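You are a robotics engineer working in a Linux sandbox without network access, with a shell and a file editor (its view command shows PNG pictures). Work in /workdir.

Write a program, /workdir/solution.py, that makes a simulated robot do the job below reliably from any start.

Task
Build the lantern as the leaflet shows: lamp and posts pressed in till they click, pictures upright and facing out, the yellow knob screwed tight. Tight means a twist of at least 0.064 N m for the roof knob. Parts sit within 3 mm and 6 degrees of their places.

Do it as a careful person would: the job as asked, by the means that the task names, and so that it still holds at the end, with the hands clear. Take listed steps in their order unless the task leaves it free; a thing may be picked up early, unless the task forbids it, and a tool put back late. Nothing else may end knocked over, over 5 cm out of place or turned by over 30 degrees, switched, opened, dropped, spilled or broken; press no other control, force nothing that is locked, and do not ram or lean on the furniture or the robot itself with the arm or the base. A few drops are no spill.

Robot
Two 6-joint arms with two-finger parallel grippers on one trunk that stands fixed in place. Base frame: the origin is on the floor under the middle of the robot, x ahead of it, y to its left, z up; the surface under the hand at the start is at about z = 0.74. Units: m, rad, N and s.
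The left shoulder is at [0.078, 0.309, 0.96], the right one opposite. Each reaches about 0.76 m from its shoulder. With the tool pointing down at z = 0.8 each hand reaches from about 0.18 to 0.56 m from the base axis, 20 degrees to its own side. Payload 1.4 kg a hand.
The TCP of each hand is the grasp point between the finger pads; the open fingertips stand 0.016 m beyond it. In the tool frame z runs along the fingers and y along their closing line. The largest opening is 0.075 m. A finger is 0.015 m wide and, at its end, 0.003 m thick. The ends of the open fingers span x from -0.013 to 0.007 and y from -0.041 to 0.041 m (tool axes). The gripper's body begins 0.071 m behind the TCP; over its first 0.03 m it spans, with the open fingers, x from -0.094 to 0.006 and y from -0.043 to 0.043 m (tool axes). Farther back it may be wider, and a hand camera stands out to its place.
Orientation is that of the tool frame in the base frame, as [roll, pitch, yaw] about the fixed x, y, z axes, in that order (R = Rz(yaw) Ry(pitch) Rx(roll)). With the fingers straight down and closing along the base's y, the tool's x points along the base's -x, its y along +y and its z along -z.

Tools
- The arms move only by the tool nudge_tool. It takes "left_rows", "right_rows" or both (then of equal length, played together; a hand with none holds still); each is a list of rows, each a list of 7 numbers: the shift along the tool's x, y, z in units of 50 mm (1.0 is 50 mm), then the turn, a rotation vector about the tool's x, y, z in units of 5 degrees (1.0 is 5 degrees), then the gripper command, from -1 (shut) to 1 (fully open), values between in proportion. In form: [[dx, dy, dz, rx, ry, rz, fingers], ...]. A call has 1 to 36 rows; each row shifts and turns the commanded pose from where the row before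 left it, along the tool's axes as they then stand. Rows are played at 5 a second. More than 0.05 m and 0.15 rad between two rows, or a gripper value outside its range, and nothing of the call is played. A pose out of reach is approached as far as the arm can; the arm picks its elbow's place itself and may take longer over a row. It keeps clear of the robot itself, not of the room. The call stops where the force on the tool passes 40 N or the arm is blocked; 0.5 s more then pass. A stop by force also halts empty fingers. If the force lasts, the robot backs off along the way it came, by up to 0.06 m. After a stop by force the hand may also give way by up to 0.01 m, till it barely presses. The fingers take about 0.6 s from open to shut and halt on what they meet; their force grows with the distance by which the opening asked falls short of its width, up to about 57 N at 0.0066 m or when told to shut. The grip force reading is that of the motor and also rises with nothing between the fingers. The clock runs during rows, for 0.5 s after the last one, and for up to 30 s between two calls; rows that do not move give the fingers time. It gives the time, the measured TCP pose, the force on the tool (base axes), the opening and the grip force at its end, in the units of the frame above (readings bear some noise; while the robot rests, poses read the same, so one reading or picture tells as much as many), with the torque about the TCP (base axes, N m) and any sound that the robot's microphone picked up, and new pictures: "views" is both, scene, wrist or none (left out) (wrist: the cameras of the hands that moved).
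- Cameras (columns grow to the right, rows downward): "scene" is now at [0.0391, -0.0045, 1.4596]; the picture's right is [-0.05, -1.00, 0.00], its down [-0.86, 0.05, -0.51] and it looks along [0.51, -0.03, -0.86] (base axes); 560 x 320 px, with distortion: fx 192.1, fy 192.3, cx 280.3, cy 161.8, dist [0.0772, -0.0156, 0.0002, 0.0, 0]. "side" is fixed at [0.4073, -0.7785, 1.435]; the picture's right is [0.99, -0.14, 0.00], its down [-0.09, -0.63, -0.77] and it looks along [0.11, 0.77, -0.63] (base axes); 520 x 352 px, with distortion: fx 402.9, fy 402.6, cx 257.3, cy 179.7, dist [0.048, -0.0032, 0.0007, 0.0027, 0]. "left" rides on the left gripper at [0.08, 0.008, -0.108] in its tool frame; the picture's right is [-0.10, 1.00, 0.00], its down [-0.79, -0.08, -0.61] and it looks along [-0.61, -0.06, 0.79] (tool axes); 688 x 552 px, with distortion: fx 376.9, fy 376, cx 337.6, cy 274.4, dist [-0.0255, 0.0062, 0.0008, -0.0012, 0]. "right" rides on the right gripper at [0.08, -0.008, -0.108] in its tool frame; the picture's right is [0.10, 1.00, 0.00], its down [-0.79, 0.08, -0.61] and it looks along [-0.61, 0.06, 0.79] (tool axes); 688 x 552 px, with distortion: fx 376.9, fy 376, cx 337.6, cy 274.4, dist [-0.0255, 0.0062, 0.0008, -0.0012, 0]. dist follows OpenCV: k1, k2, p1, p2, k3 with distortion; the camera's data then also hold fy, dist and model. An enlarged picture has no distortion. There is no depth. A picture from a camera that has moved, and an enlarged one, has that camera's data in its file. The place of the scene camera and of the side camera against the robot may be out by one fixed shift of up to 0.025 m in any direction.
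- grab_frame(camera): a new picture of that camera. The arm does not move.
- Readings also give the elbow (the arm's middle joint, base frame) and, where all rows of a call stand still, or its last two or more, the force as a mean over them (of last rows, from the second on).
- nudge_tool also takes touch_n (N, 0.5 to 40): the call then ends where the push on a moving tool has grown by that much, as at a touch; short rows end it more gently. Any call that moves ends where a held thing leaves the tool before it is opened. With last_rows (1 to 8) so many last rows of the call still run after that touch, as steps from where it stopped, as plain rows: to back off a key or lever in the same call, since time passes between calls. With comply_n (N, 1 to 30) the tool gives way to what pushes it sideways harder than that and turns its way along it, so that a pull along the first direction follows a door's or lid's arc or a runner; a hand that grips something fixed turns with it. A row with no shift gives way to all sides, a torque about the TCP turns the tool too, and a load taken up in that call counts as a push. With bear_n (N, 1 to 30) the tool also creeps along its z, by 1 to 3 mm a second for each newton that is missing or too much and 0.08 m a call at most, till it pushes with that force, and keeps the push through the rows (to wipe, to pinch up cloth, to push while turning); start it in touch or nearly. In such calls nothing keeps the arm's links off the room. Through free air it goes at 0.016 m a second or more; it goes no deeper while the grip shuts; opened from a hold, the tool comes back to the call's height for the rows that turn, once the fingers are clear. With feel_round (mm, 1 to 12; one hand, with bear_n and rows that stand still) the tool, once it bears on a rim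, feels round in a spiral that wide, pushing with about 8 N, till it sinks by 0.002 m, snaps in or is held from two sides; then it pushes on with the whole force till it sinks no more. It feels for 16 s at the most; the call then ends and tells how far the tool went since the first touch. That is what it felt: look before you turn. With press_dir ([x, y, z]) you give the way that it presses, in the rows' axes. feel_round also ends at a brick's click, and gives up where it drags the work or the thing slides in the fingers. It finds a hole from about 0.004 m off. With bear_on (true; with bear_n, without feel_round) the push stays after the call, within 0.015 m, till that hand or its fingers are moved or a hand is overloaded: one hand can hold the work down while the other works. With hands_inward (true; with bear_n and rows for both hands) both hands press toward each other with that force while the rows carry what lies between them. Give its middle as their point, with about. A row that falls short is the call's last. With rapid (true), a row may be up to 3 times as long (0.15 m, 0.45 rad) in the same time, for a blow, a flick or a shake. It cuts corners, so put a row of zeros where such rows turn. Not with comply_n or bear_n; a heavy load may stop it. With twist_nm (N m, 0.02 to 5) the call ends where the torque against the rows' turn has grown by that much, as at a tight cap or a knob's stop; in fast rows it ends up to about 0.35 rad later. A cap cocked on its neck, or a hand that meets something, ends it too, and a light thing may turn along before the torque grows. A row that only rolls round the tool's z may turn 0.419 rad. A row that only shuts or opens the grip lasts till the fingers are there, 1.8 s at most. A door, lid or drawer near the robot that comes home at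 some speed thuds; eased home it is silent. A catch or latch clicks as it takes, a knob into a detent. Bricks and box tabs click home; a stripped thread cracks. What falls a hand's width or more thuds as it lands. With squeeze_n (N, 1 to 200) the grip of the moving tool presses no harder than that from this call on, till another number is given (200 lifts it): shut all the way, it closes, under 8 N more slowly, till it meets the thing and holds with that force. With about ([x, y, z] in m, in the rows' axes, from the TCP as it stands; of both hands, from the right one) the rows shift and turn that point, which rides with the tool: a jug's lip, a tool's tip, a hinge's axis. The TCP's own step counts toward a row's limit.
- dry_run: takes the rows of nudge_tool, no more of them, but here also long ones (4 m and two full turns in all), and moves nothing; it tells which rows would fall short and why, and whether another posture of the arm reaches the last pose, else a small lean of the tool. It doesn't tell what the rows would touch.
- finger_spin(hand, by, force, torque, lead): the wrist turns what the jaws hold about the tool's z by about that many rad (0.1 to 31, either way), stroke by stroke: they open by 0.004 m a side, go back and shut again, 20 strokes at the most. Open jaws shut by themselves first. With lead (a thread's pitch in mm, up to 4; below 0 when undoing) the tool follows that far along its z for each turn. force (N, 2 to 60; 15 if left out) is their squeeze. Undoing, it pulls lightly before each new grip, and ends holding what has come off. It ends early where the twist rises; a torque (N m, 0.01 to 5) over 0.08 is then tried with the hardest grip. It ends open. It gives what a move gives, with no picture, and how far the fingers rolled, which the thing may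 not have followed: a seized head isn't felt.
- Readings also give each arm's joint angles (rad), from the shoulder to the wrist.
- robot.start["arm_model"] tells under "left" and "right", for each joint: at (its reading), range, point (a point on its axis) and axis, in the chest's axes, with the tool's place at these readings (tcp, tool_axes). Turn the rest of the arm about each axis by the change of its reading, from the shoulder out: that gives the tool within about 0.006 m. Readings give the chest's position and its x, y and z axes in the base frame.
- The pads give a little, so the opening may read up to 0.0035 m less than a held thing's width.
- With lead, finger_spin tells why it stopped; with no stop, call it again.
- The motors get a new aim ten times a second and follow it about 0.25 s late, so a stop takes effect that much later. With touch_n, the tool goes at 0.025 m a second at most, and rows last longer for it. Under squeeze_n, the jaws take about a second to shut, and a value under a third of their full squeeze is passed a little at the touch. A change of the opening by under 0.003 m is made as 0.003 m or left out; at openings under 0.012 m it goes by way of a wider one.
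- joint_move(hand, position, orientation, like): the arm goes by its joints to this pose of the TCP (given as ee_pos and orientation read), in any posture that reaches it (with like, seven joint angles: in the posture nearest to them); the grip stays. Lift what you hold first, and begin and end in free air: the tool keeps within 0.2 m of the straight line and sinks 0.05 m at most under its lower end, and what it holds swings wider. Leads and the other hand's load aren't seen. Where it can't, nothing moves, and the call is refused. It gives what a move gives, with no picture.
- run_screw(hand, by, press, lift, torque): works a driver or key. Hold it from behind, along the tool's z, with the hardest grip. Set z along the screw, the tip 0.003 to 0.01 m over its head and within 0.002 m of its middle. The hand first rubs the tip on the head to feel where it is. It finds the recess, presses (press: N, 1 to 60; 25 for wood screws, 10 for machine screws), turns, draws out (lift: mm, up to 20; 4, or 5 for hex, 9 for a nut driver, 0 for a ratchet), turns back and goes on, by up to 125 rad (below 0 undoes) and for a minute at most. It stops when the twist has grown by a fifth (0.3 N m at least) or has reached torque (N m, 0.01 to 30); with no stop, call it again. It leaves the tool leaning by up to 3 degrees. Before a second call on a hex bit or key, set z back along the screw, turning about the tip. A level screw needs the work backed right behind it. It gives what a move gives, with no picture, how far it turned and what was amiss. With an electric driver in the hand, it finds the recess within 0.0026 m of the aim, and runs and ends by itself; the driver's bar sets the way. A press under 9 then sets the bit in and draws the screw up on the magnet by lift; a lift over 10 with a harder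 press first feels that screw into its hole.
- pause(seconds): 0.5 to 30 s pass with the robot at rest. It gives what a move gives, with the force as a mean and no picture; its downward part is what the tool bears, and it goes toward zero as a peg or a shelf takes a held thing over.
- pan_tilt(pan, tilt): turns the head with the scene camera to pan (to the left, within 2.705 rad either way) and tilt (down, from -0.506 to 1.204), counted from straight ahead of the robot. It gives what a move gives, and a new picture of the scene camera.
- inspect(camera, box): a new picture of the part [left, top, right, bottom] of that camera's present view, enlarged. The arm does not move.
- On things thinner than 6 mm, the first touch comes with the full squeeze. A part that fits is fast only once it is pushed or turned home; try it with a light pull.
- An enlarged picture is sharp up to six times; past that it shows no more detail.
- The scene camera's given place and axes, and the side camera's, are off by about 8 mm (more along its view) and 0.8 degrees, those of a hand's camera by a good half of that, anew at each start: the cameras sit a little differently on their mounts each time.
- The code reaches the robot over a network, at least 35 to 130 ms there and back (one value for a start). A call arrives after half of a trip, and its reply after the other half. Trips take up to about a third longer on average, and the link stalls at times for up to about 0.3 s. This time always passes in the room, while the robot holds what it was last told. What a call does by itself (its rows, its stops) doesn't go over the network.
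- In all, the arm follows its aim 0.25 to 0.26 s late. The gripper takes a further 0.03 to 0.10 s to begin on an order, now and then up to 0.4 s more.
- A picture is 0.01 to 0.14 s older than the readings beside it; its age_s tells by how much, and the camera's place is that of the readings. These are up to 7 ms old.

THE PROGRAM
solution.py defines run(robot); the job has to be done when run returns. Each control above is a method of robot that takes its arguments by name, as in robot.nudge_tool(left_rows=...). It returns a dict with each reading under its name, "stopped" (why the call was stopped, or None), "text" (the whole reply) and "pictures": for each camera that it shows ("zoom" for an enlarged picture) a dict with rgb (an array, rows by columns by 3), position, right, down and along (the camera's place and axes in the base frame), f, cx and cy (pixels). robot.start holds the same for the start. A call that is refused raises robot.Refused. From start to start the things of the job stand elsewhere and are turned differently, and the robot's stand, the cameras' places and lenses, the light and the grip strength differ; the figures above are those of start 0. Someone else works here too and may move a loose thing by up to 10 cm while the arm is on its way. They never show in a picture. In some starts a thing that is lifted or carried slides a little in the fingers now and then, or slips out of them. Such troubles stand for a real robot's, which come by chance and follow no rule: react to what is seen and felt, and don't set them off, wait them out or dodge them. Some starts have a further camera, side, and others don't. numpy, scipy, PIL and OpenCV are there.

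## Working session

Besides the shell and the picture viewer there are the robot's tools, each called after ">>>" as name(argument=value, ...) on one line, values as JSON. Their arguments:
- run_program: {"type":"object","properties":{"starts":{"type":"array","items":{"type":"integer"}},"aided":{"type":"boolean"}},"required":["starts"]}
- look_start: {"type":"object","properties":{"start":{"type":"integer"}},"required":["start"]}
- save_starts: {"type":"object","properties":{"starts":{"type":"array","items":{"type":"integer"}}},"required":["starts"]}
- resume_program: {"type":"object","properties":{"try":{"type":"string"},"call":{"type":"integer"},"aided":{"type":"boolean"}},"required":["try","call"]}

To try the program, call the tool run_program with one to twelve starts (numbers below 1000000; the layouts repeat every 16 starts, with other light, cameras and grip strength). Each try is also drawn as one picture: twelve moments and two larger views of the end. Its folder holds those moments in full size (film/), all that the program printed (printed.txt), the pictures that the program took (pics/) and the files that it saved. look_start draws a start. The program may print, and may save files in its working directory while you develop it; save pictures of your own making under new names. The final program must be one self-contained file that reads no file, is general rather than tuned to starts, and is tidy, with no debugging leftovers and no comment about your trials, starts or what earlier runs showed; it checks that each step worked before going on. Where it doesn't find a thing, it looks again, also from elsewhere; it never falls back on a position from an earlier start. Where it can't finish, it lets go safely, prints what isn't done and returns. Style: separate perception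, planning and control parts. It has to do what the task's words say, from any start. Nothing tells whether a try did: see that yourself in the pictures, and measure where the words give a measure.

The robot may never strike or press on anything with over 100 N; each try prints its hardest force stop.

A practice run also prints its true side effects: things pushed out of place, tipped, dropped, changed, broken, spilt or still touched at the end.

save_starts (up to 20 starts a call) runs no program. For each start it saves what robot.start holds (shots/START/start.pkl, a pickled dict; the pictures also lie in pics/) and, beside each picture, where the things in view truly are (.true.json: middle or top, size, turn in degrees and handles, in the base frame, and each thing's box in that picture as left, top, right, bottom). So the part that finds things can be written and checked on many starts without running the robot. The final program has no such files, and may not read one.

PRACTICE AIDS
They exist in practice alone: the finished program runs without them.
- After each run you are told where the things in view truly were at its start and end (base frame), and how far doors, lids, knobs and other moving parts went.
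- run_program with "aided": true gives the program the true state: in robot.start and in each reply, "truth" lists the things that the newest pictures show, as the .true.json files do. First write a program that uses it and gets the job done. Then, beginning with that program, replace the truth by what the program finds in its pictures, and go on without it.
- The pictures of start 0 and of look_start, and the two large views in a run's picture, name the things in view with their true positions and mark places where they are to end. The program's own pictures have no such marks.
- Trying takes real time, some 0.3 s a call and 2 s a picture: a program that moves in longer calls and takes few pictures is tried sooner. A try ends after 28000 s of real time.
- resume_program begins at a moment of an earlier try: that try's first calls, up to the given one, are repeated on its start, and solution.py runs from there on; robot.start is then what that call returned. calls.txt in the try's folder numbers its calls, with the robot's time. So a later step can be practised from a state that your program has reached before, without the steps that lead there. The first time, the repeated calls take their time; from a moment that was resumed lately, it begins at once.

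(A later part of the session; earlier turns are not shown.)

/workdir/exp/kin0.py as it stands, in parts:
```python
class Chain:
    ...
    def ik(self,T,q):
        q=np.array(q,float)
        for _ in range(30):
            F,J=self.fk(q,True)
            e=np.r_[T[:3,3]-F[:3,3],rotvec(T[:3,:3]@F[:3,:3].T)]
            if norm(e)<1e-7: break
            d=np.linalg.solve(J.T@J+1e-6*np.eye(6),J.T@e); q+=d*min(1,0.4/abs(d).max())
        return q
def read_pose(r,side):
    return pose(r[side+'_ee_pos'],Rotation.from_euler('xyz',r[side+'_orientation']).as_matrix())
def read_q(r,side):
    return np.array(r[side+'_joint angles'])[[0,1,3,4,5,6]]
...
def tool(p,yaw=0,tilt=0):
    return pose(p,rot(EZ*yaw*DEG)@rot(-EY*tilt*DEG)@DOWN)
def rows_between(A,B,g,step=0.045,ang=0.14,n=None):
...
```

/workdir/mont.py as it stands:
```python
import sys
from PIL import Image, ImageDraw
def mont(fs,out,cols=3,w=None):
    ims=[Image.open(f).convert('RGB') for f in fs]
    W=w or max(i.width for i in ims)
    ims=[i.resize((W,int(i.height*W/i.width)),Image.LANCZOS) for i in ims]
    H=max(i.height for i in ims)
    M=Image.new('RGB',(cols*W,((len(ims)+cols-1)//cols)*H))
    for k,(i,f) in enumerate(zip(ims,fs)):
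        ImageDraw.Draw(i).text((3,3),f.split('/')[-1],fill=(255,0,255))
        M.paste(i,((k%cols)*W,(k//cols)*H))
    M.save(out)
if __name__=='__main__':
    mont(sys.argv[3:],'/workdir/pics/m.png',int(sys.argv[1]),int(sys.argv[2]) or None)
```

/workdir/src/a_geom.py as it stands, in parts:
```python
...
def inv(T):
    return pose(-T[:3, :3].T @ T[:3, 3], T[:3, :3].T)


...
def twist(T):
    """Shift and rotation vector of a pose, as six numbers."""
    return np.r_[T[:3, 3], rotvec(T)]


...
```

```bash
cd /workdir; ls runs/005*; head -66 runs/005*/printed.txt
```

```text
calls.txt
film
film.png
log.pkl
pics
printed.txt
solution.py
go 2.6 dp [-2.1  1.7  4.1] dq [ -0.2 -19.7  13.2  -7.8 -16.4  -1.7] F [-8.6, -6.5, -3.5] None
t: 2.6
left_ee_pos: [0.2823, 0.4301, 0.9923]
left_orientation: [3.138, -0.01, -3.14]
left_contact_force: [-0.1, 0.1, -0.4]
left_moment: [0.02, -0.01, 0.02]
left_width: 0.075
left_grip_force: 0.1
left_joint angles: [-0.45, 0.099, 0.0, 1.676, 1.375, 1.578, -0.449]
left_elbow: [0.1021, 0.32, 1.2232]
right_ee_pos: [0.3479, -0.0783, 0.9041]
right_orientation: [3.12, 0.003, -3.14]
right_contact_force: [-8.6, -6.5, -3.5]
right_moment: [0.12, 0.0, 0.07]
right_width: 0.075
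right_grip_force: 0.0
right_joint angles: [0.583, 0.506, 0.0, 1.491, 1.131, 1.557, 0.581]
right_elbow: [0.183, -0.2192, 1.191]
right joints allow a turn about the tool's z of: [1.396, -2.793]
chest position: [0.0, 0.0, 0.9598]
chest axes: [[1.0, 0.0, 0.0], [0.0, 1.0, 0.0], [0.0, 0.0, 1.0]]
head pan, tilt: [-0.052, 1.038]
pause 4.2 dp [-1.8  2.   4.2] dq [  0.4 -19.8  12.6  -8.8 -15.3  -1.1] F [-4.8, -4.1, -0.8] None
pause 5.8 dp [-1.8  2.   4.2] dq [  0.4 -19.8  12.6  -8.8 -15.3  -1.1] F [-4.4, -3.1, -1.8] None
pause 7.4 dp [-1.8  2.   4.2] dq [  0.4 -19.8  12.6  -8.8 -15.3  -1.1] F [-5.4, -3.8, -1.6] None
zero 8.2 dp [-1.8  2.   4.2] dq [  0.4 -19.8  12.6  -8.8 -15.3  -1.1] F [-6.0, -3.7, 0.1] None
j+1 9.0 dp [0.1 1.4 4.2] dq [ -1.9 -14.    3.2  -4.2 -12.3  -5.5] F [-3.7, -3.4, -0.1] None
j+1 9.9 dp [1.5 2.5 5.5] dq [ -2.6 -15.1  -1.1  -5.6 -13.8  -3. ] F [-5.5, -4.4, 0.1] None
j+1 10.8 dp [2.  2.3 4.4] dq [ -2.  -11.1  -3.4  -5.6  -9.9  -5.6] F [1.5, -0.4, 0.8] None
j+1 11.6 dp [3.1 2.7 4.9] dq [ -4.9 -13.7  -2.2 -11.  -15.   -8.6] F [0.5, 0.2, 1.2] None
j+1 12.4 dp [3.5 2.7 5. ] dq [ -4.4 -15.5  -0.9 -13.6 -13.  -10.2] F [2.6, 0.8, 1.5] None
j+1 13.2 dp [2.4 2.8 3.8] dq [ -2.7  -7.4  -6.7  -4.3 -11.7  -1.5] F [-1.8, -2.0, 1.3] None
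j+1 14.0 dp [3.4 3.6 4.5] dq [ -2.3 -11.6  -5.3 -10.1 -11.   -1. ] F [0.8, 0.1, 2.1] None
j+1 14.8 dp [2.9 2.7 3.6] dq [ -3.1 -10.9  -2.  -10.4 -10.3  -2.2] F [-4.9, -2.9, -0.4] None
j+1 15.7 dp [3.5 3.1 4.2] dq [ -4.2 -13.5  -1.8 -13.  -13.1  -5.4] F [3.1, 0.7, 1.9] None
j+1 16.5 dp [2.8 4.5 4.3] dq [  0.1 -11.8  -5.  -10.8 -12.   -2.4] F [5.0, 3.1, 2.8] None
j-1 17.3 dp [-0.   2.4  1.9] dq [ 0.9 -5.8 -0.4 -3.3 -9.8  1.2] F [1.6, 1.8, 0.2] None
j-1 18.1 dp [-2.   1.2  0.2] dq [ 2.7 -4.3  6.5 -2.5 -6.3  5.1] F [0.6, 1.4, -0.3] None
j-1 18.9 dp [-4.   0.2 -1.9] dq [ 5.3  0.7  9.4  1.7 -2.1  7.7] F [-2.6, -1.4, -1.8] None
j-1 19.8 dp [-4.   0.1 -2.8] dq [6.2 3.4 9.1 1.4 0.5 8.9] F [0.4, 0.6, -0.1] None
j-1 20.6 dp [-5.5 -1.9 -4.9] dq [ 5.6  7.4 13.5  4.9  4.7 10.3] F [-1.2, 0.1, -1.7] None
j-1 21.4 dp [-4.5 -1.9 -5.3] dq [ 5.1  9.3 11.4  3.7  7.4 10.1] F [2.8, 2.7, -1.7] None
j-1 22.2 dp [-3.4 -1.7 -4.7] dq [ 4.1  6.4 11.7  0.2  8.4 10.5] F [3.7, 3.2, -0.5] None
j-1 23.0 dp [-5.3 -2.3 -6.1] dq [ 8.   9.3 14.4  3.6 12.2  7.2] F [-0.4, 0.3, -1.9] None
j-1 23.8 dp [-5.6 -2.7 -7.3] dq [ 6.2 14.1 12.5  6.7  9.5  7.5] F [-0.9, -0.3, -3.1] None
j-1 24.6 dp [-4.1 -2.4 -6. ] dq [ 5.7 15.1  4.7 10.5 12.9  9.3] F [-2.8, -1.0, -2.2] None
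j-1 25.5 dp [-4.6 -1.8 -7.5] dq [ 7.6 17.6  6.8  7.3 12.   7.1] F [1.3, 2.2, -1.5] None
j-1 26.4 dp [-4.8 -0.7 -6.4] dq [ 7.8 14.8  6.3  7.1  7.1  9.4] F [5.4, 4.1, -0.2] None
j-1 27.2 dp [-4.1 -0.9 -6.3] dq [ 7.5 14.2  6.2  6.1 10.3 11.1] F [-1.4, -0.4, -2.0] None
j-1 28.0 dp [-3.4 -0.9 -5.9] dq [ 6.6 11.5  7.8  2.7 10.8 13. ] F [1.6, 1.9, -0.6] None
j-1 28.8 dp [-4. -1. -7.] dq [ 5.5 14.6  8.2  3.5  6.5  9. ] F [5.3, 4.0, -0.6] None
j-1 29.6 dp [-3.3 -2.  -8.1] dq [ 2.7 16.8  8.8  3.1  8.2 10.2] F [-1.8, -0.5, -2.3] None
j-1 30.4 dp [-3.4 -1.8 -8.2] dq [ 3.5 19.8  4.6  6.6  7.4  4.8] F [4.2, 2.5, -1.8] None
j-1 31.2 dp [-2.1 -2.  -7.7] dq [ 2.2 21.1 -0.1  8.4 10.4  7.3] F [-2.5, -0.1, -2.5] None
j-1 32.0 dp [-2.7 -1.1 -8.2] dq [ 4.4 21.9  0.8  7.2  8.2  4.4] F [-0.9, -0.8, -1.4] None
j-1 32.9 dp [-4.1 -0.3 -8.5] dq [ 8.1 22.1  1.5  9.5  9.4  8.9] F [-0.1, 0.9, -2.2] None
j+1 33.7 dp [-1.6  0.4 -6. ] dq [ 5.3 18.3 -3.   4.9  5.9  4.1] F [3.2, 1.5, -0.7] None
j+1 34.5 dp [ 0.3  1.1 -3.8] dq [ 2.8 13.7 -5.2 -0.2  1.9  0.4] F [5.0, 3.7, 0.8] None
j+1 35.3 dp [ 1.   1.1 -1.9] dq [ 0.9  7.8 -4.2 -3.2 -1.1 -3.4] F [7.0, 3.7, 1.0] None
j+1 36.2 dp [ 1.   0.9 -0.3] dq [-1.5  5.2 -6.2  0.8 -4.7 -0.3] F [2.4, 1.0, -0.2] None
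j+1 37.1 dp [1.1 0.6 0.5] dq [-4.1  0.6 -2.1 -3.2 -9.9 -3.9] F [1.9, 0.8, 0.8] None
j+1 37.9 dp [1.9 0.8 2.2] dq [ -5.   -2.7  -4.5  -2.9 -10.8  -6.7] F [2.7, 0.4, 0.0] None
j+1 38.7 dp [2.6 1.9 4.2] dq [-2.8 -5.4 -9.3 -1.5 -8.9 -6.6] F [3.1, 0.0, 0.7] None
j+1 39.5 dp [0.6 1.1 3.6] dq [ -3.8  -9.3  -0.4  -2.  -12.5  -2.2] F [-0.4, -1.5, 0.3] None
j+1 40.4 dp [2.3 2.  5.5] dq [ -3.5 -13.8  -2.9  -6.  -11.1  -4.2] F [0.7, 0.4, 1.5] None
j+1 41.2 dp [2.7 2.7 5.9] dq [ -4.4 -13.   -5.7  -5.9 -15.8  -6. ] F [-0.5, -1.8, 1.5] None
```

```bash
cd /workdir; cat > exp/e2.py <<'EOF'
import pickle,time
def run(robot):
    np.set_printoptions(precision=1,suppress=True,linewidth=200)
    s=robot.start
    ch={k:Chain(s['arm_model'][k],np.array(s['chest position'])) for k in ('left','right')}
    cmd={k:read_pose(s,k) for k in ch}; log=[]
    grip={'left':1,'right':1}
    def go(side,T,tag='',**k):
        r=robot.nudge_tool(**{side+'_rows':rows_between(cmd[side],T,grip[side])+[[0,0,0,0,0,0,grip[side]]]*3},**k); cmd[side]=T
        rec(side,r,tag); return r
    def rec(side,r,tag):
        M=read_pose(r,side); q=read_q(r,side)
        qc=ch[side].ik(cmd[side],q); qm=ch[side].ik(M,q)
        log.append((tag,side,cmd[side],r))
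        print(tag,r['t'],'dp',(M[:3,3]-cmd[side][:3,3])*1e3,'dq',(qm-qc)*1e3,'F',r[side+'_contact_force'],r[side+'_moment'],r['stopped'])
    t0=time.time()
    B=np.array([t['centre'] for t in s['truth'] if t['name']=='lantern base'][0])
    go('left',tool([0.25,0.42,0.98]))
    go('right',tool([0.25,-0.42,0.98]))
    for side,sg in (('right',1),('left',-1)):
        for yaw,tilt,z,dx,dy in [(0,0,.9,0,0),(-60,0,.9,0,0),(-30,0,.88,0,0),(10,0,.88,0,0),(45,0,.88,0,0),(90,0,.88,0,0),(140,0,.88,0,0),(90,0,.95,0,0),(45,0,.95,0,0),(45,0,.88,0,0),(45,0,.86,0,0),(45,0,.88,0,0),(45,0,.88,0.02,0),(45,0,.88,0,0),(45,0,.88,-.02,0),(45,0,.88,0,0),(45,0,.88,0,.02),(45,0,.88,0,0),(45,0,.88,0,-.02),(45,0,.88,0,0),(45,0,.88,-.08,-.08),(45,25,.87,-.04,-.04),(45,-20,.88,-.02,-.02)]:
            go(side,tool([B[0]+dx,B[1]+dy*sg,z],yaw*sg,tilt),'cal',views='wrist')
        for g in (0.5,0,-0.5,-0.9,-1):
            grip[side]=g
            go(side,tool([0.27,-sg*0.13,.86],45*sg),'fing',views='wrist')
        for z in (0.78,0.765,0.755,0.75,0.745,0.74,0.735,0.73,0.725,0.72,0.73,0.74,0.75,0.76,0.78):
            r=go(side,tool([0.27,-sg*0.13,z],45*sg),'press')
            if r['stopped']: print(r['text']); break
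        go(side,tool([0.27,-sg*0.13,.95],45*sg))
        go(side,tool([0.25,-sg*0.42,0.98]))
    pickle.dump((s,log),open('log.pkl','wb'))
    print('real',time.time()-t0)
EOF
cat src/a_geom.py exp/kin0.py exp/e2.py > solution.py
cat > exp/colors.py <<'EOF'
import pickle,json,numpy as np
np.set_printoptions(precision=2,suppress=True,linewidth=200)
def proj(p, X):
    R=np.array([p['right'],p['down'],p['along']]); c=(np.array(X)-p['position'])@R.T
    x,y=c[:,0]/c[:,2],c[:,1]/c[:,2]; k=p['dist']; r2=x*x+y*y; s=1+k[0]*r2+k[1]*r2*r2
    return np.c_[p['f']*x*s+p['cx'],p['fy']*y*s+p['cy']]
for s in range(16):
    d=pickle.load(open(f'shots/{s}/start.pkl','rb')); out=[]
    for cam in ('scene','left','right'):
        p=d['pictures'][cam]; im=p['rgb'].astype(float)
        g=np.array([[x,y,.74] for x in np.linspace(.3,.55,20) for y in np.linspace(-.6,.35,60)])
        uv=proj(p,g).round().astype(int); ok=(uv>=0).all(1)&(uv[:,0]<im.shape[1])&(uv[:,1]<im.shape[0])
        c=im[uv[ok,1],uv[ok,0]]; c=c[(c[:,0]>c[:,2]*1.25)&(c[:,0]>110)&(c[:,1]>.65*c[:,0])]
        m=np.median(c,0)
        f=np.median(im[520:545,250:420].reshape(-1,3),0)
        out.append('%s f%.0f %s g/r %.2f b/r %.2f'%(cam[0],p['f'],m.astype(int),m[1]/m[0],m[2]/m[0])+(' %s'%f.astype(int) if cam!='scene' else ''))
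    print(s,' | '.join(out))
EOF
python3 exp/colors.py
```

```text
0 s f192 [188 147  97] g/r 0.78 b/r 0.52 | l f377 [233 189 126] g/r 0.81 b/r 0.54 [72 72 71] | r f377 [187 152 101] g/r 0.81 b/r 0.54 [55 56 55]
1 s f252 [169 135  88] g/r 0.80 b/r 0.52 | l f377 [172 147  98] g/r 0.85 b/r 0.57 [46 49 50] | r f377 [202 164 111] g/r 0.81 b/r 0.55 [55 55 56]
2 s f246 [179 147 104] g/r 0.82 b/r 0.58 | l f377 [191 151  99] g/r 0.79 b/r 0.52 [57 55 54] | r f377 [201 167 110] g/r 0.83 b/r 0.55 [53 55 54]
3 s f211 [211 160 102] g/r 0.76 b/r 0.48 | l f377 [187 140  88] g/r 0.75 b/r 0.47 [59 54 51] | r f377 [208 169 112] g/r 0.81 b/r 0.54 [52 53 53]
4 s f191 [185 151 101] g/r 0.82 b/r 0.55 | l f377 [178 149 100] g/r 0.84 b/r 0.56 [53 56 57] | r f377 [175 136  87] g/r 0.78 b/r 0.50 [42 40 40]
5 s f198 [184 147  97] g/r 0.80 b/r 0.53 | l f377 [165 132  85] g/r 0.80 b/r 0.52 [43 43 43] | r f377 [195 153 101] g/r 0.78 b/r 0.52 [51 50 51]
6 s f201 [200 160 107] g/r 0.80 b/r 0.54 | l f377 [181 142  90] g/r 0.78 b/r 0.50 [49 48 47] | r f377 [194 152  96] g/r 0.78 b/r 0.50 [57 55 52]
7 s f262 [191 160 111] g/r 0.84 b/r 0.58 | l f377 [203 156  97] g/r 0.77 b/r 0.48 [62 58 54] | r f377 [167 131  84] g/r 0.78 b/r 0.50 [42 41 40]
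8 s f220 [177 144  95] g/r 0.81 b/r 0.54 | l f377 [185 146  94] g/r 0.79 b/r 0.51 [45 44 43] | r f377 [197 164 111] g/r 0.83 b/r 0.56 [52 54 55]
9 s f237 [202 164 111] g/r 0.81 b/r 0.55 | l f377 [202 160 106] g/r 0.79 b/r 0.52 [58 57 56] | r f377 [198 163 107] g/r 0.82 b/r 0.54 [50 50 49]
10 s f252 [178 148  94] g/r 0.83 b/r 0.53 | l f377 [185 154 105] g/r 0.83 b/r 0.57 [49 51 52] | r f377 [197 163 113] g/r 0.83 b/r 0.57 [51 52 55]
11 s f206 [166 135  89] g/r 0.81 b/r 0.54 | l f377 [181 143  95] g/r 0.79 b/r 0.52 [42 42 42] | r f377 [185 149  97] g/r 0.81 b/r 0.52 [43 43 43]
12 s f262 [185 149 100] g/r 0.81 b/r 0.54 | l f377 [186 147  95] g/r 0.79 b/r 0.51 [50 49 49] | r f377 [150 121  81] g/r 0.81 b/r 0.54 [41 42 44]
13 s f221 [191 154 101] g/r 0.81 b/r 0.53 | l f377 [178 145  97] g/r 0.81 b/r 0.54 [51 52 53] | r f377 [186 151 103] g/r 0.81 b/r 0.55 [42 42 44]
14 s f195 [168 142  98] g/r 0.85 b/r 0.58 | l f377 [183 147  97] g/r 0.80 b/r 0.53 [54 53 52] | r f377 [179 143  95] g/r 0.80 b/r 0.53 [52 51 51]
15 s f260 [182 143  92] g/r 0.79 b/r 0.51 | l f377 [180 139  87] g/r 0.77 b/r 0.48 [53 50 47] | r f377 [175 141  92] g/r 0.81 b/r 0.53 [39 39 40]
numpy/_core/fromnumeric.py:3860: RuntimeWarning: Mean of empty slice.
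  return _methods._mean(a, axis=axis, dtype=dtype,
numpy/_core/_methods.py:136: RuntimeWarning: invalid value encountered in divide
  ret = um.true_divide(
```

>>> run_program(starts=[2,18], aided=true)

```text
start 2: the program ran to its end; ended at 149 s after 87 calls; force stops 1, the hardest at 41 N; side effects: none; picture: runs/006_start2/film.png
truly, at the start (base frame, m): lantern base middle [0.345, -0.028, 0.753], turned -36.0 degrees; picture panel middle [0.45, -0.18, 0.789], turned -90.0 degrees; picture panel middle [0.51, -0.18, 0.789], turned -90.0 degrees; picture panel middle [0.45, -0.29, 0.789], turned -90.0 degrees; picture panel middle [0.51, -0.29, 0.789], turned -90.0 degrees; lantern roof middle [0.337, -0.291, 0.772], turned -97.0 degrees; corner post middle [0.48, 0.295, 0.798], turned -90.0 degrees; corner post middle [0.48, 0.245, 0.798], turned -90.0 degrees; corner post middle [0.48, 0.195, 0.798], turned -90.0 degrees; corner post middle [0.48, 0.145, 0.798], turned -90.0 degrees; candle lamp middle [0.487, 0.035, 0.758], turned 89.0 degrees; roof knob middle [0.587, 0.259, 0.752], turned 145.0 degrees; leaflet middle [0.708, -0.124, 0.873], turned -76.0 degrees
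truly, at the end (base frame, m): lantern base middle [0.345, -0.028, 0.753], turned -36.0 degrees; picture panel middle [0.45, -0.18, 0.789], turned -90.0 degrees; picture panel middle [0.51, -0.18, 0.789], turned -90.0 degrees; picture panel middle [0.45, -0.29, 0.789], turned -90.0 degrees; picture panel middle [0.51, -0.29, 0.789], turned -90.0 degrees; lantern roof middle [0.337, -0.291, 0.772], turned -97.0 degrees; corner post middle [0.48, 0.295, 0.798], turned -90.0 degrees; corner post middle [0.48, 0.245, 0.798], turned -90.0 degrees; corner post middle [0.48, 0.195, 0.798], turned -90.0 degrees; corner post middle [0.48, 0.145, 0.798], turned -90.0 degrees; candle lamp middle [0.487, 0.035, 0.758], turned 89.0 degrees; roof knob middle [0.587, 0.259, 0.752], turned 145.0 degrees; cap block middle [0.37, -0.78, 0.755], turned -90.0 degrees
  -793.5] F [-4.1, 2.6, 13.7] [-0.08, 0.03, -0.06] None
press 136.1 dp [109.9  13.1  14.8] dq [-161.8  100.5 -278.2  114.2  -38.4 -790. ] F [-7.4, 3.3, 20.1] [-0.12, -0.01, -0.09] None
press 137.5 dp [110.   13.   19.6] dq [-157.3   90.4 -287.8  138.3  -27.4 -780.9] F [-6.2, 3.7, 24.2] [-0.09, -0.07, -0.12] None
press 138.8 dp [110.1  13.1  24.6] dq [-156.5   79.4 -297.9  165.5  -24.7 -780.4] F [-5.7, 2.9, 25.3] [-0.01, 0.13, -0.06] None
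press 140.2 dp [110.4  13.4  29.4] dq [-155.6   67.5 -305.2  188.5  -20.  -777.7] F [-8.2, 3.4, 29.1] [-0.09, -0.06, -0.07] None
press 141.6 dp [109.3  13.9  32.4] dq [-152.2   59.7 -309.8  209.5  -12.7 -772.7] F [-8.9, 3.9, 30.8] [-0.12, -0.16, -0.1] None
press 143.0 dp [108.9  14.5  35.9] dq [-153.1   49.8 -314.5  230.5  -12.9 -772.8] F [-7.8, 2.9, 33.0] [-0.12, -0.12, -0.07] None
press 144.3 dp [108.9  14.5  40.8] dq [-148.3   37.4 -320.3  252.8   -1.7 -767.3] F [-9.4, 3.9, 36.0] [-0.13, -0.11, -0.11] None
press 145.2 dp [100.8  21.4  50.9] dq [-145.8   11.6 -321.8  323.    14.1 -764.9] F [0.3, -1.7, 2.4] [0.16, 0.03, 0.02] stopped in row 2 (left hand): the force on the tool passed its limit at 41 N (the readings are from after the stop); the commanded pose is now the measured one
t: 145.2
left_ee_pos: [0.3708, 0.1514, 0.7709]
left_orientation: [3.142, -0.019, 1.737]
left_contact_force: [0.3, -1.7, 2.4]
left_moment: [0.16, 0.03, 0.02]
left_width: 0.0
left_grip_force: 0.0
left_joint angles: [0.55, 0.649, 0.0, 1.85, 0.656, 1.585, -0.855]
left_elbow: [0.213, 0.2059, 1.1699]
right_ee_pos: [0.2462, -0.4251, 0.9661]
right_orientation: [3.133, 0.026, 3.14]
right_contact_force: [-0.1, 0.2, 0.3]
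right_moment: [-0.02, 0.0, 0.05]
right_width: 0.0
right_grip_force: 39.4
right_joint angles: [-0.511, -0.054, 0.0, 1.929, 1.248, 1.55, -0.51]
right_elbow: [0.0651, -0.303, 1.224]
left joints allow a turn about the tool's z of: [1.222, -2.967]
chest position: [0.0, 0.0, 0.9601]
chest axes: [[1.0, 0.0, 0.0001], [0.0, 1.0, 0.0], [-0.0001, 0.0, 1.0]]
head pan, tilt: [-0.243, 1.093]
stops so far: 1, the hardest at 41 N
stopped in row 2 (left hand): the force on the tool passed its limit at 41 N (the readings are from after the stop); the commanded pose is now the measured one
 147.6 dp [104.   20.1  38.8] dq [-147.4  229.3 -449.   210.5   13.2 -770.6] F [0.7, 0.2, -1.9] [0.06, -0.11, -0.02] None
 148.8 dp [ 180.7 -172.5   28.9] dq [ 706.1  533.1 -779.3  205.8    4.3 -391.2] F [-7.2, 1.6, -3.8] [0.08, -0.11, 0.03] None
real 128.37581491470337

start 18: the program ran to its end; ended at 147 s after 87 calls; force stops 1, the hardest at 41 N; side effects: none; picture: runs/006_start18/film.png
truly, at the start (base frame, m): lantern base middle [0.345, -0.028, 0.753], turned -36.0 degrees; picture panel middle [0.45, -0.18, 0.789], turned -90.0 degrees; picture panel middle [0.51, -0.18, 0.789], turned -90.0 degrees; picture panel middle [0.45, -0.29, 0.789], turned -90.0 degrees; picture panel middle [0.51, -0.29, 0.789], turned -90.0 degrees; lantern roof middle [0.337, -0.291, 0.772], turned -97.0 degrees; corner post middle [0.48, 0.295, 0.798], turned -90.0 degrees; corner post middle [0.48, 0.245, 0.798], turned -90.0 degrees; corner post middle [0.48, 0.195, 0.798], turned -90.0 degrees; corner post middle [0.48, 0.145, 0.798], turned -90.0 degrees; candle lamp middle [0.487, 0.035, 0.758], turned 89.0 degrees; roof knob middle [0.587, 0.259, 0.752], turned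 145.0 degrees; cap block middle [0.37, -0.78, 0.755], turned -90.0 degrees
truly, at the end (base frame, m): lantern base middle [0.345, -0.028, 0.753], turned -36.0 degrees; picture panel middle [0.45, -0.18, 0.789], turned -90.0 degrees; picture panel middle [0.51, -0.18, 0.789], turned -90.0 degrees; picture panel middle [0.45, -0.29, 0.789], turned -90.0 degrees; picture panel middle [0.51, -0.29, 0.789], turned -90.0 degrees; lantern roof middle [0.337, -0.291, 0.772], turned -97.0 degrees; corner post middle [0.48, 0.295, 0.798], turned -90.0 degrees; corner post middle [0.48, 0.245, 0.798], turned -90.0 degrees; corner post middle [0.48, 0.195, 0.798], turned -90.0 degrees; corner post middle [0.48, 0.145, 0.798], turned -90.0 degrees; candle lamp middle [0.487, 0.035, 0.758], turned 89.0 degrees; roof knob middle [0.587, 0.259, 0.752], turned 145.0 degrees; cap block middle [0.37, -0.78, 0.755], turned -90.0 degrees
792.5] F [-5.3, 3.0, 13.3] [-0.14, -0.03, -0.12] None
press 134.5 dp [110.5  12.2  14.6] dq [-159.4  103.6 -282.4  114.   -34.5 -783.5] F [-6.4, 4.9, 19.5] [-0.11, -0.1, -0.16] None
press 135.9 dp [110.5  12.2  19.4] dq [-158.7   89.6 -286.4  133.3  -33.  -782.9] F [-7.6, 5.3, 23.2] [-0.16, -0.07, -0.1] None
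press 137.2 dp [110.6  12.4  24.3] dq [-158.2   75.5 -290.9  153.7  -30.6 -782.6] F [-8.0, 4.0, 26.6] [-0.09, -0.12, -0.11] None
press 138.6 dp [111.3  13.1  29.4] dq [-155.2   69.4 -308.3  188.1  -17.2 -775.3] F [-6.9, 3.0, 29.0] [-0.06, -0.02, -0.09] None
press 140.0 dp [110.1  13.6  32.3] dq [-152.8   60.3 -310.7  207.   -13.  -773.3] F [-8.2, 3.5, 30.6] [-0.14, -0.12, -0.1] None
press 141.4 dp [109.6  14.1  35.9] dq [-150.6   49.6 -313.5  225.7   -6.8 -771.3] F [-8.9, 2.9, 32.5] [-0.09, -0.09, -0.07] None
press 142.7 dp [109.6  14.   40.8] dq [-148.4   34.4 -315.6  244.1   -2.4 -769.2] F [-10.1, 3.3, 35.4] [-0.1, -0.16, -0.11] None
press 143.6 dp [105.6  18.5  51.3] dq [-146.8   10.9 -326.1  307.5   11.9 -768.1] F [0.4, -0.9, 1.8] [0.16, 0.01, 0.01] stopped in row 2 (left hand): the force on the tool passed its limit at 41 N (the readings are from after the stop); the commanded pose is now the measured one
t: 143.6
left_ee_pos: [0.3756, 0.1485, 0.7713]
left_orientation: [3.128, -0.004, 1.735]
left_contact_force: [0.4, -0.9, 1.8]
left_moment: [0.16, 0.01, 0.01]
left_width: 0.0
left_grip_force: 0.2
left_joint angles: [0.548, 0.648, 0.0, 1.847, 0.641, 1.583, -0.859]
left_elbow: [0.2132, 0.2059, 1.17]
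right_ee_pos: [0.2449, -0.4243, 0.9654]
right_orientation: [3.131, 0.026, -3.141]
right_contact_force: [-0.9, -0.1, 0.0]
right_moment: [-0.04, 0.01, 0.04]
right_width: 0.0
right_grip_force: 39.4
right_joint angles: [-0.511, -0.059, 0.0, 1.936, 1.246, 1.548, -0.511]
right_elbow: [0.064, -0.3019, 1.2242]
left joints allow a turn about the tool's z of: [1.222, -2.967]
chest position: [0.0, -0.0001, 0.96]
chest axes: [[1.0, 0.0, 0.0], [0.0, 1.0, 0.0], [0.0, 0.0, 1.0]]
head pan, tilt: [-0.106, 1.012]
stops so far: 1, the hardest at 41 N
stopped in row 2 (left hand): the force on the tool passed its limit at 41 N (the readings are from after the stop); the commanded pose is now the measured one
 145.9 dp [105.   20.5  36.8] dq [-150.2  224.5 -435.1  194.3   12.6 -771.5] F [0.6, -0.5, -1.8] [0.02, -0.1, -0.01] None
 147.3 dp [ 187.4 -162.9   28.7] dq [ 674.2  548.5 -804.   205.    -3.  -392.7] F [-5.8, 0.6, -3.4] [0.04, -0.08, 0.03] None
real 126.31978559494019
```

```bash
cd /workdir; grep -n -v "None$" runs/006_start2/printed.txt | head -3 | cut -c1-330; sed -n 31,45p runs/006_start2/printed.txt; python3 mont.py 4 480 $(ls runs/006_start2/pics/*right.png | sed -n '2p;6p;8p;23p;25p;26p;28p;29p')
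```

```text
85:press 145.2 dp [100.8  21.4  50.9] dq [-145.8   11.6 -321.8  323.    14.1 -764.9] F [0.3, -1.7, 2.4] [0.16, 0.03, 0.02] stopped in row 2 (left hand): the force on the tool passed its limit at 41 N (the readings are from after the stop); the commanded pose is now the measured one
86:t: 145.2
87:left_ee_pos: [0.3708, 0.1514, 0.7709]
press 58.2 dp [ 0.7  3.9 -2.3] dq [  7.4 -22.2  39.  -63.9  -0.1  11.3] F [0.2, 0.8, 2.2] [-0.05, 0.06, -0.02] None
press 59.5 dp [ 0.7  3.6 -2.2] dq [  6.9 -19.4  36.6 -61.4   0.    9.8] F [0.0, 0.8, 1.7] [0.0, 0.09, 0.0] None
press 60.9 dp [1.2 4.2 1.7] dq [  7.4 -28.8  30.7 -46.1   0.1  10.3] F [-0.9, -1.1, 9.3] [0.12, -0.02, -0.08] None
press 62.3 dp [1.1 4.2 6.5] dq [  7.6 -44.   28.6 -28.8   0.1  10.5] F [-2.5, -1.8, 11.0] [0.05, 0.0, -0.03] None
press 63.6 dp [ 1.   4.2 11.4] dq [  7.8 -59.7  26.8 -11.2   0.1  10.7] F [-3.6, -1.6, 15.3] [0.05, 0.05, -0.02] None
press 65.0 dp [ 1.1  4.2 16.2] dq [  7.8 -72.   20.4  11.5   0.4  10.6] F [-5.4, -1.5, 20.3] [-0.05, -0.13, -0.01] None
press 66.4 dp [ 0.9  4.4 21.1] dq [  8.7 -86.6  16.9  31.5   0.6  11.6] F [-4.3, -2.6, 24.5] [0.02, -0.11, -0.01] None
press 67.8 dp [ 0.9  4.5 26. ] dq [  8.5 -98.9  10.   55.7   0.   12.4] F [-6.1, -2.0, 27.9] [0.04, -0.12, -0.02] None
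press 69.2 dp [ 0.1  3.6 29.2] dq [   8.1 -102.6    0.5   83.     0.1   11.9] F [-5.2, -1.8, 31.2] [0.05, -0.09, -0.04] None
press 70.5 dp [-0.4  3.4 33.4] dq [   8.  -110.8   -8.1  109.9   -1.1   11.8] F [-4.8, -2.0, 33.6] [0.04, -0.07, -0.02] None
press 71.9 dp [ 1.2  4.7 25.9] dq [  8.5 -87.1  -7.1  75.2   0.1  12.3] F [-2.6, 1.4, 29.0] [-0.13, 0.06, 0.01] None
press 73.3 dp [ 1.3  4.7 16.3] dq [  8.2 -56.9  -3.   38.9  -0.1  12. ] F [0.9, 3.2, 20.2] [-0.07, 0.09, -0.02] None
press 74.6 dp [1.5 4.7 6.7] dq [  7.6 -28.8   4.4  -0.7  -0.4  11.4] F [3.4, 3.6, 10.3] [0.0, 0.16, -0.06] None
press 76.0 dp [ 1.6  4.7 -3. ] dq [  7.4   1.4   9.5 -36.   -0.4  11.2] F [4.0, 5.1, 1.3] [-0.02, 0.11, -0.02] None
press 77.4 dp [ 0.9  2.5 -7.1] dq [  2.9  -2.3  35.9 -70.5  -1.5   6.8] F [2.1, 2.5, -1.5] [0.04, 0.03, -0.03] None
```

View /workdir/pics/m.png

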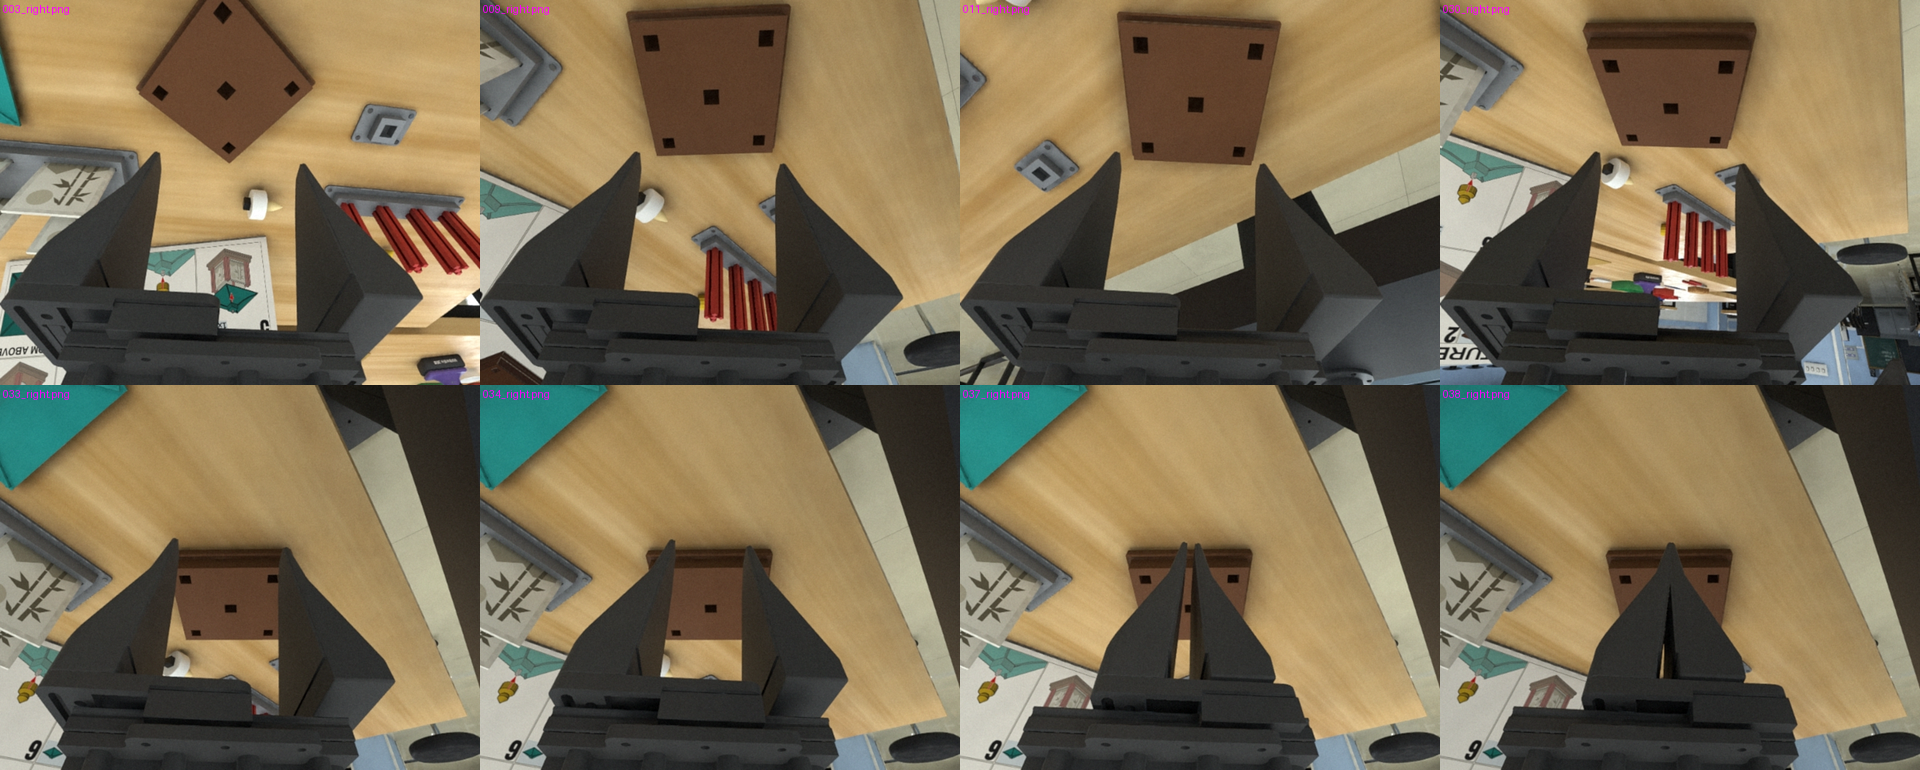

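View /workdir/runs/006_start2/film.png

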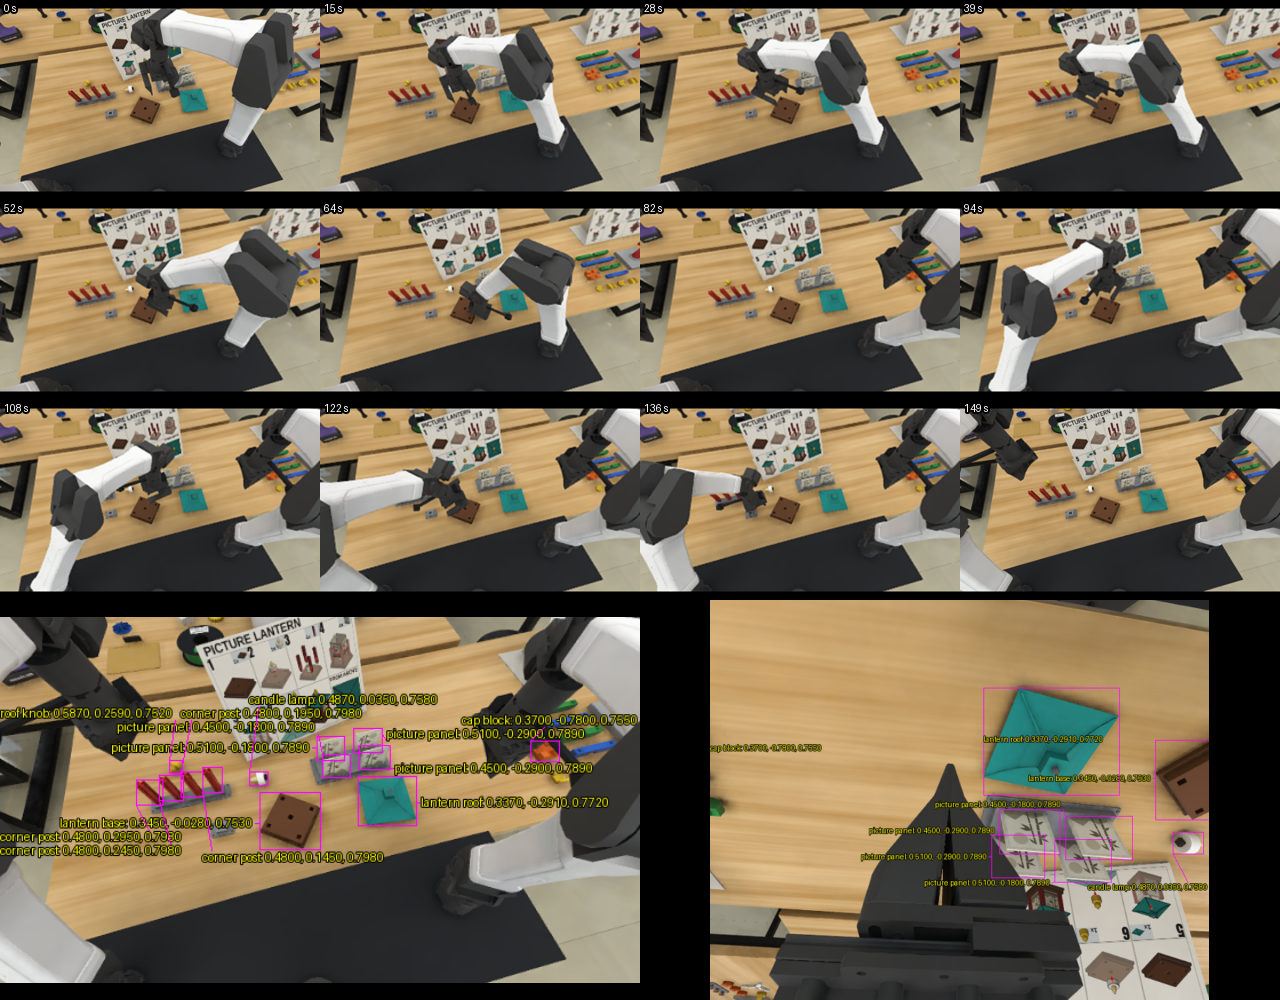

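```bash
cd /workdir; sed -n '1,27p;48,58p' runs/006_start2/printed.txt | cut -c1-110; python3 -c "
import pickle
s,log=pickle.load(open('runs/006_start2/log.pkl','rb'))
seen=set()
for i,(tag,side,c,r) in enumerate(log):
    for l in r['text'].split('\n'):
        k=l.split(':')[0]
        if k not in s and k not in seen: print(i,l); seen.add(k)
"
```

```text
 1.6 dp [ 2.9  4.3 -1. ] dq [ -7.4   8.5  -5.4 -13.2   4.4  -1.8] F [1.6, 1.6, 0.3] [0.03, -0.05, -0.02] None
 4.4 dp [ 0.4  0.  -1.2] dq [ 6.1 -2.6  7.3 -9.4  9.5  9.7] F [-2.3, 3.1, -3.1] [-0.11, -0.01, -0.03] None
cal 7.5 dp [ 0.2 -1.2  3.3] dq [ -6.9 -16.8  13.7  -9.6 -12.4 -12.4] F [-4.4, -4.4, -1.3] [0.11, -0.03, 0.04] 
cal 10.3 dp [-1.9  0.8 -4.1] dq [  3.1  18.3 -10.3   9.4  -3.  -12.5] F [3.9, 3.4, 0.1] [-0.04, 0.06, 0.04] No
cal 12.3 dp [-5.  -3.3  2.3] dq [ -0.  -19.   21.6   4.5  -2.5   2.9] F [-4.3, -2.8, -0.6] [0.0, 0.06, -0.01] 
cal 14.5 dp [ 0.8 -0.9  2.2] dq [ -4.4 -14.4  13.4 -10.1  -1.    9.5] F [-3.4, -3.5, -0.3] [0.09, -0.03, -0.03
cal 16.7 dp [-0.4 -1.2  1.8] dq [ -3.1 -16.7  19.  -12.3  -1.7   7.7] F [-2.5, -4.2, -0.7] [0.03, 0.01, -0.06]
cal 19.1 dp [-0.1 -1.3 -5.6] dq [-4.  21.  -9.7  7.3 -3.   8.3] F [3.0, 1.7, -0.6] [-0.01, 0.02, -0.04] None
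cal 21.7 dp [ 0.8 -3.1 -4.6] dq [-8.4 13.9 -3.   4.7 -4.1  3.4] F [3.2, 3.9, 0.4] [-0.01, 0.04, -0.05] None
cal 24.3 dp [-2.5 -0.2  2.4] dq [  4.1 -21.5  23.3 -12.3  -1.9  -5.7] F [-5.9, -4.9, -2.8] [0.02, -0.03, 0.03]
cal 26.7 dp [-2.2  1.9  2.1] dq [  8.2 -11.6   9.4  -6.8   0.3  -6. ] F [-6.1, -3.8, -2.2] [0.05, 0.0, 0.08] N
cal 28.3 dp [-0.5  2.9  9.7] dq [  6.7 -16.6 -13.9  14.5  -0.   -4.5] F [-0.5, -0.5, 1.1] [-0.07, 0.08, 0.0] N
cal 29.7 dp [-1.1  1.7  8.7] dq [  5.5 -18.2  -6.5  13.6   0.1  -3.7] F [-0.4, 1.5, 1.0] [0.01, 0.01, 0.01] No
cal 31.1 dp [-4.1 -1.4 -3.4] dq [ 4.5 -1.4 18.3 -4.8 -1.3 -3.7] F [-2.8, -2.0, -2.0] [0.05, -0.01, 0.01] None
cal 32.5 dp [-1.4  0.9  4.5] dq [  2.9 -22.8  18.5 -11.7  -1.3   4.7] F [-6.4, -4.0, -0.3] [0.04, -0.03, -0.03
cal 33.9 dp [ 1.  -4.6 -7.5] dq [-9.5 23.2 -4.1  6.9 -0.8 -9.7] F [5.5, 3.8, -0.7] [-0.01, 0.05, 0.03] None
cal 35.2 dp [ 1.  -1.9 -3.2] dq [ -5.1  16.4 -11.   10.6  -1.6  -8.3] F [4.2, 4.8, 0.8] [-0.01, 0.05, 0.05] No
cal 36.6 dp [-1.3  3.4  4.5] dq [  7.  -15.2   4.5  -6.3  -1.8   6.8] F [-4.2, -2.3, -1.2] [0.01, -0.03, -0.03
cal 38.0 dp [ 0.7 -0.1  2.3] dq [ -1.9 -10.8   7.8  -6.9  -1.5  -1.1] F [-4.3, -5.5, -0.8] [0.06, -0.04, 0.0] 
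cal 39.4 dp [-4.1  1.9 -6.6] dq [ 9.2 22.8 -7.6  7.8 -1.3  9. ] F [5.5, 5.2, 0.3] [-0.03, 0.04, -0.02] None
cal 40.8 dp [-3.5  1.5 -4.1] dq [ 7.4 14.5 -4.1  6.6 -0.8 11.3] F [4.7, 4.9, 0.4] [-0.02, 0.04, -0.07] None
cal 42.3 dp [ 1.8 -0.8  4.4] dq [ -5.  -17.    8.   -7.   -2.   -4.2] F [-4.8, -4.9, 0.5] [0.05, -0.06, 0.07] 
cal 44.1 dp [ 0.6 -0.9 -1.6] dq [-3.9 12.6 -7.4  6.8 -1.2 -4.1] F [3.8, 2.9, 0.0] [-0.03, 0.04, 0.02] None
cal 46.2 dp [ 0.4 -0.7 -2.3] dq [ -1.1  15.6 -12.   12.7   3.2   2.3] F [3.4, 1.9, 0.3] [-0.05, 0.05, -0.03] N
cal 48.6 dp [-2.  -2.9  1.7] dq [ -2.1 -79.7 117.8 -85.1  -2.3  -7.3] F [-4.4, -5.4, -0.1] [0.04, -0.01, 0.0] 
fing 50.4 dp [-3.3  0.5 -7.3] dq [  7.5 -16.8  50.1 -58.3  -0.4   9.4] F [3.1, 3.0, -0.9] [-0.02, 0.08, -0.05]
fing 52.0 dp [-3.4  0.6 -7.3] dq [  8.  -16.9  50.1 -58.3  -0.4   9.8] F [3.0, 3.7, -1.0] [-0.03, 0.04, 0.0] N
cal 85.3 dp [0.3 1.6 3.2] dq [ -7.4 -21.1  24.5 -15.7 -12.6  -7.7] F [-4.9, 4.7, -0.1] [-0.1, 0.01, -0.06] Non
cal 88.1 dp [-2.1  0.1 -5. ] dq [  0.3  19.3 -10.6  12.   -6.7 -10.3] F [4.7, -4.3, 0.4] [-0.01, 0.05, -0.06] 
cal 90.1 dp [-1.5  0.1  3.9] dq [  0.1 -12.5   6.3   1.9  -5.4   2.1] F [-4.0, 3.0, -0.8] [-0.03, -0.01, 0.04]
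cal 92.3 dp [1.1 1.1 3.3] dq [ -5.9 -21.4  23.5 -16.8  -4.9   5. ] F [-3.8, 5.3, -0.6] [-0.06, -0.03, 0.04] No
cal 94.5 dp [1.5 0.4 3.3] dq [ -5.4 -16.8  15.  -12.5  -3.6   8.4] F [1.1, 0.2, 0.6] [-0.02, 0.04, 0.04] None
cal 96.9 dp [-0.9  3.5 -6.8] dq [-4.9  9.  13.2 -4.4 -3.5  3.3] F [3.8, -4.0, -0.3] [0.0, 0.02, 0.04] None
cal 99.5 dp [-0.3  2.7 -6.1] dq [-4.6 17.5 -5.   7.9 -3.8  6.2] F [4.2, -5.4, 1.1] [0.04, 0.08, 0.05] None
cal 101.5 dp [-2.9 -1.3 -2. ] dq [  9.5 -50.5  97.4 -63.2  -2.4 -41.2] F [0.6, -0.9, 0.0] [0.0, 0.01, -0.07] N
cal 102.5 dp [-3.4  1.2 -2.3] dq [  59.7 -147.1  280.9 -153.6   -3.7 -582.4] F [1.5, -2.3, 2.4] [0.05, 0.02, -
cal 104.0 dp [-3.3  0.8 -5. ] dq [  60.1  -66.2  136.4  -84.2   -3.8 -582.1] F [3.6, -4.4, 1.0] [0.0, 0.02, -0
cal 105.4 dp [-3.2  0.1  0.6] dq [  60.8  -73.6  126.5  -77.2   -3.9 -581.3] F [0.9, -1.6, 2.6] [0.02, 0.05, -
0 left_mean force: [3.01, 2.48, 1.59]
0 right_mean force: [0.2, 0.22, -0.13]
0 left joints allow a turn about the tool's z of: [1.571, -2.793]
1 right joints allow a turn about the tool's z of: [2.793, -1.571]
54 left hand out of reach, approached as far as the arm can: row 7 (row 7: joint 4 at its end (1 is at the shoulder); short by 0.004 m and 0.035 rad)
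84 stops so far: 1, the hardest at 41 N
84 stopped in row 2 (left hand): the force on the tool passed its limit at 41 N (the readings are from after the stop); the commanded pose is now the measured one
```

```bash
cd /workdir; cat > exp/e3.py <<'EOF'
import pickle,time
def proj(p, X):
    R=np.array([p['right'],p['down'],p['along']]); c=R@(np.array(X)-p['position'])
    x,y=c[0]/c[2],c[1]/c[2]; k=p['dist']; r2=x*x+y*y; s=1+k[0]*r2+k[1]*r2*r2
    return np.array([p['f']*x*s+p['cx'],p['fy']*y*s+p['cy']]), c[2]
def run(robot):
    np.set_printoptions(precision=1,suppress=True,linewidth=200)
    s=robot.start
    cmd={k:read_pose(s,k) for k in ('left','right')}; log=[]
    def jm(side,T):
        r=robot.joint_move(hand=side,position=T[:3,3].tolist(),orientation=Rotation.from_matrix(T[:3,:3]).as_euler('xyz').tolist()); cmd[side]=T
        print(r['t'],twist(inv(T)@read_pose(r,side))*1e3,[l for l in r['text'].split('\n') if l.split(':')[0] not in s])
        return robot.pause(seconds=1)
    def zoom(cam,X,rad,r):
        p=robot.grab_frame(camera=cam)['pictures'][cam]
        uv,d=proj(p,X); k=rad/d*p['f']
        z=robot.inspect(camera=cam, box=[max(0,int(uv[0]-k)),max(0,int(uv[1]-k)),min(p['rgb'].shape[1],int(uv[0]+k)),min(p['rgb'].shape[0],int(uv[1]+k))])
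        log.append((cam,r,p,z['pictures']['zoom']))
    jm('left',tool([0.33,0.10,0.98],-90,40))
    for yaw in (0,45,90,140):
        r=jm('right',tool([0.33,-0.12,0.88],yaw,0))
        zoom('left',[0.33,-0.12,0.93],0.085,r)
        log.append(('right',r,robot.grab_frame(camera='right')['pictures']['right'],None))
    pickle.dump((s,log),open('log.pkl','wb'))
EOF
cat src/a_geom.py exp/kin0.py exp/e3.py > solution.py
```

```text
(no output)
```

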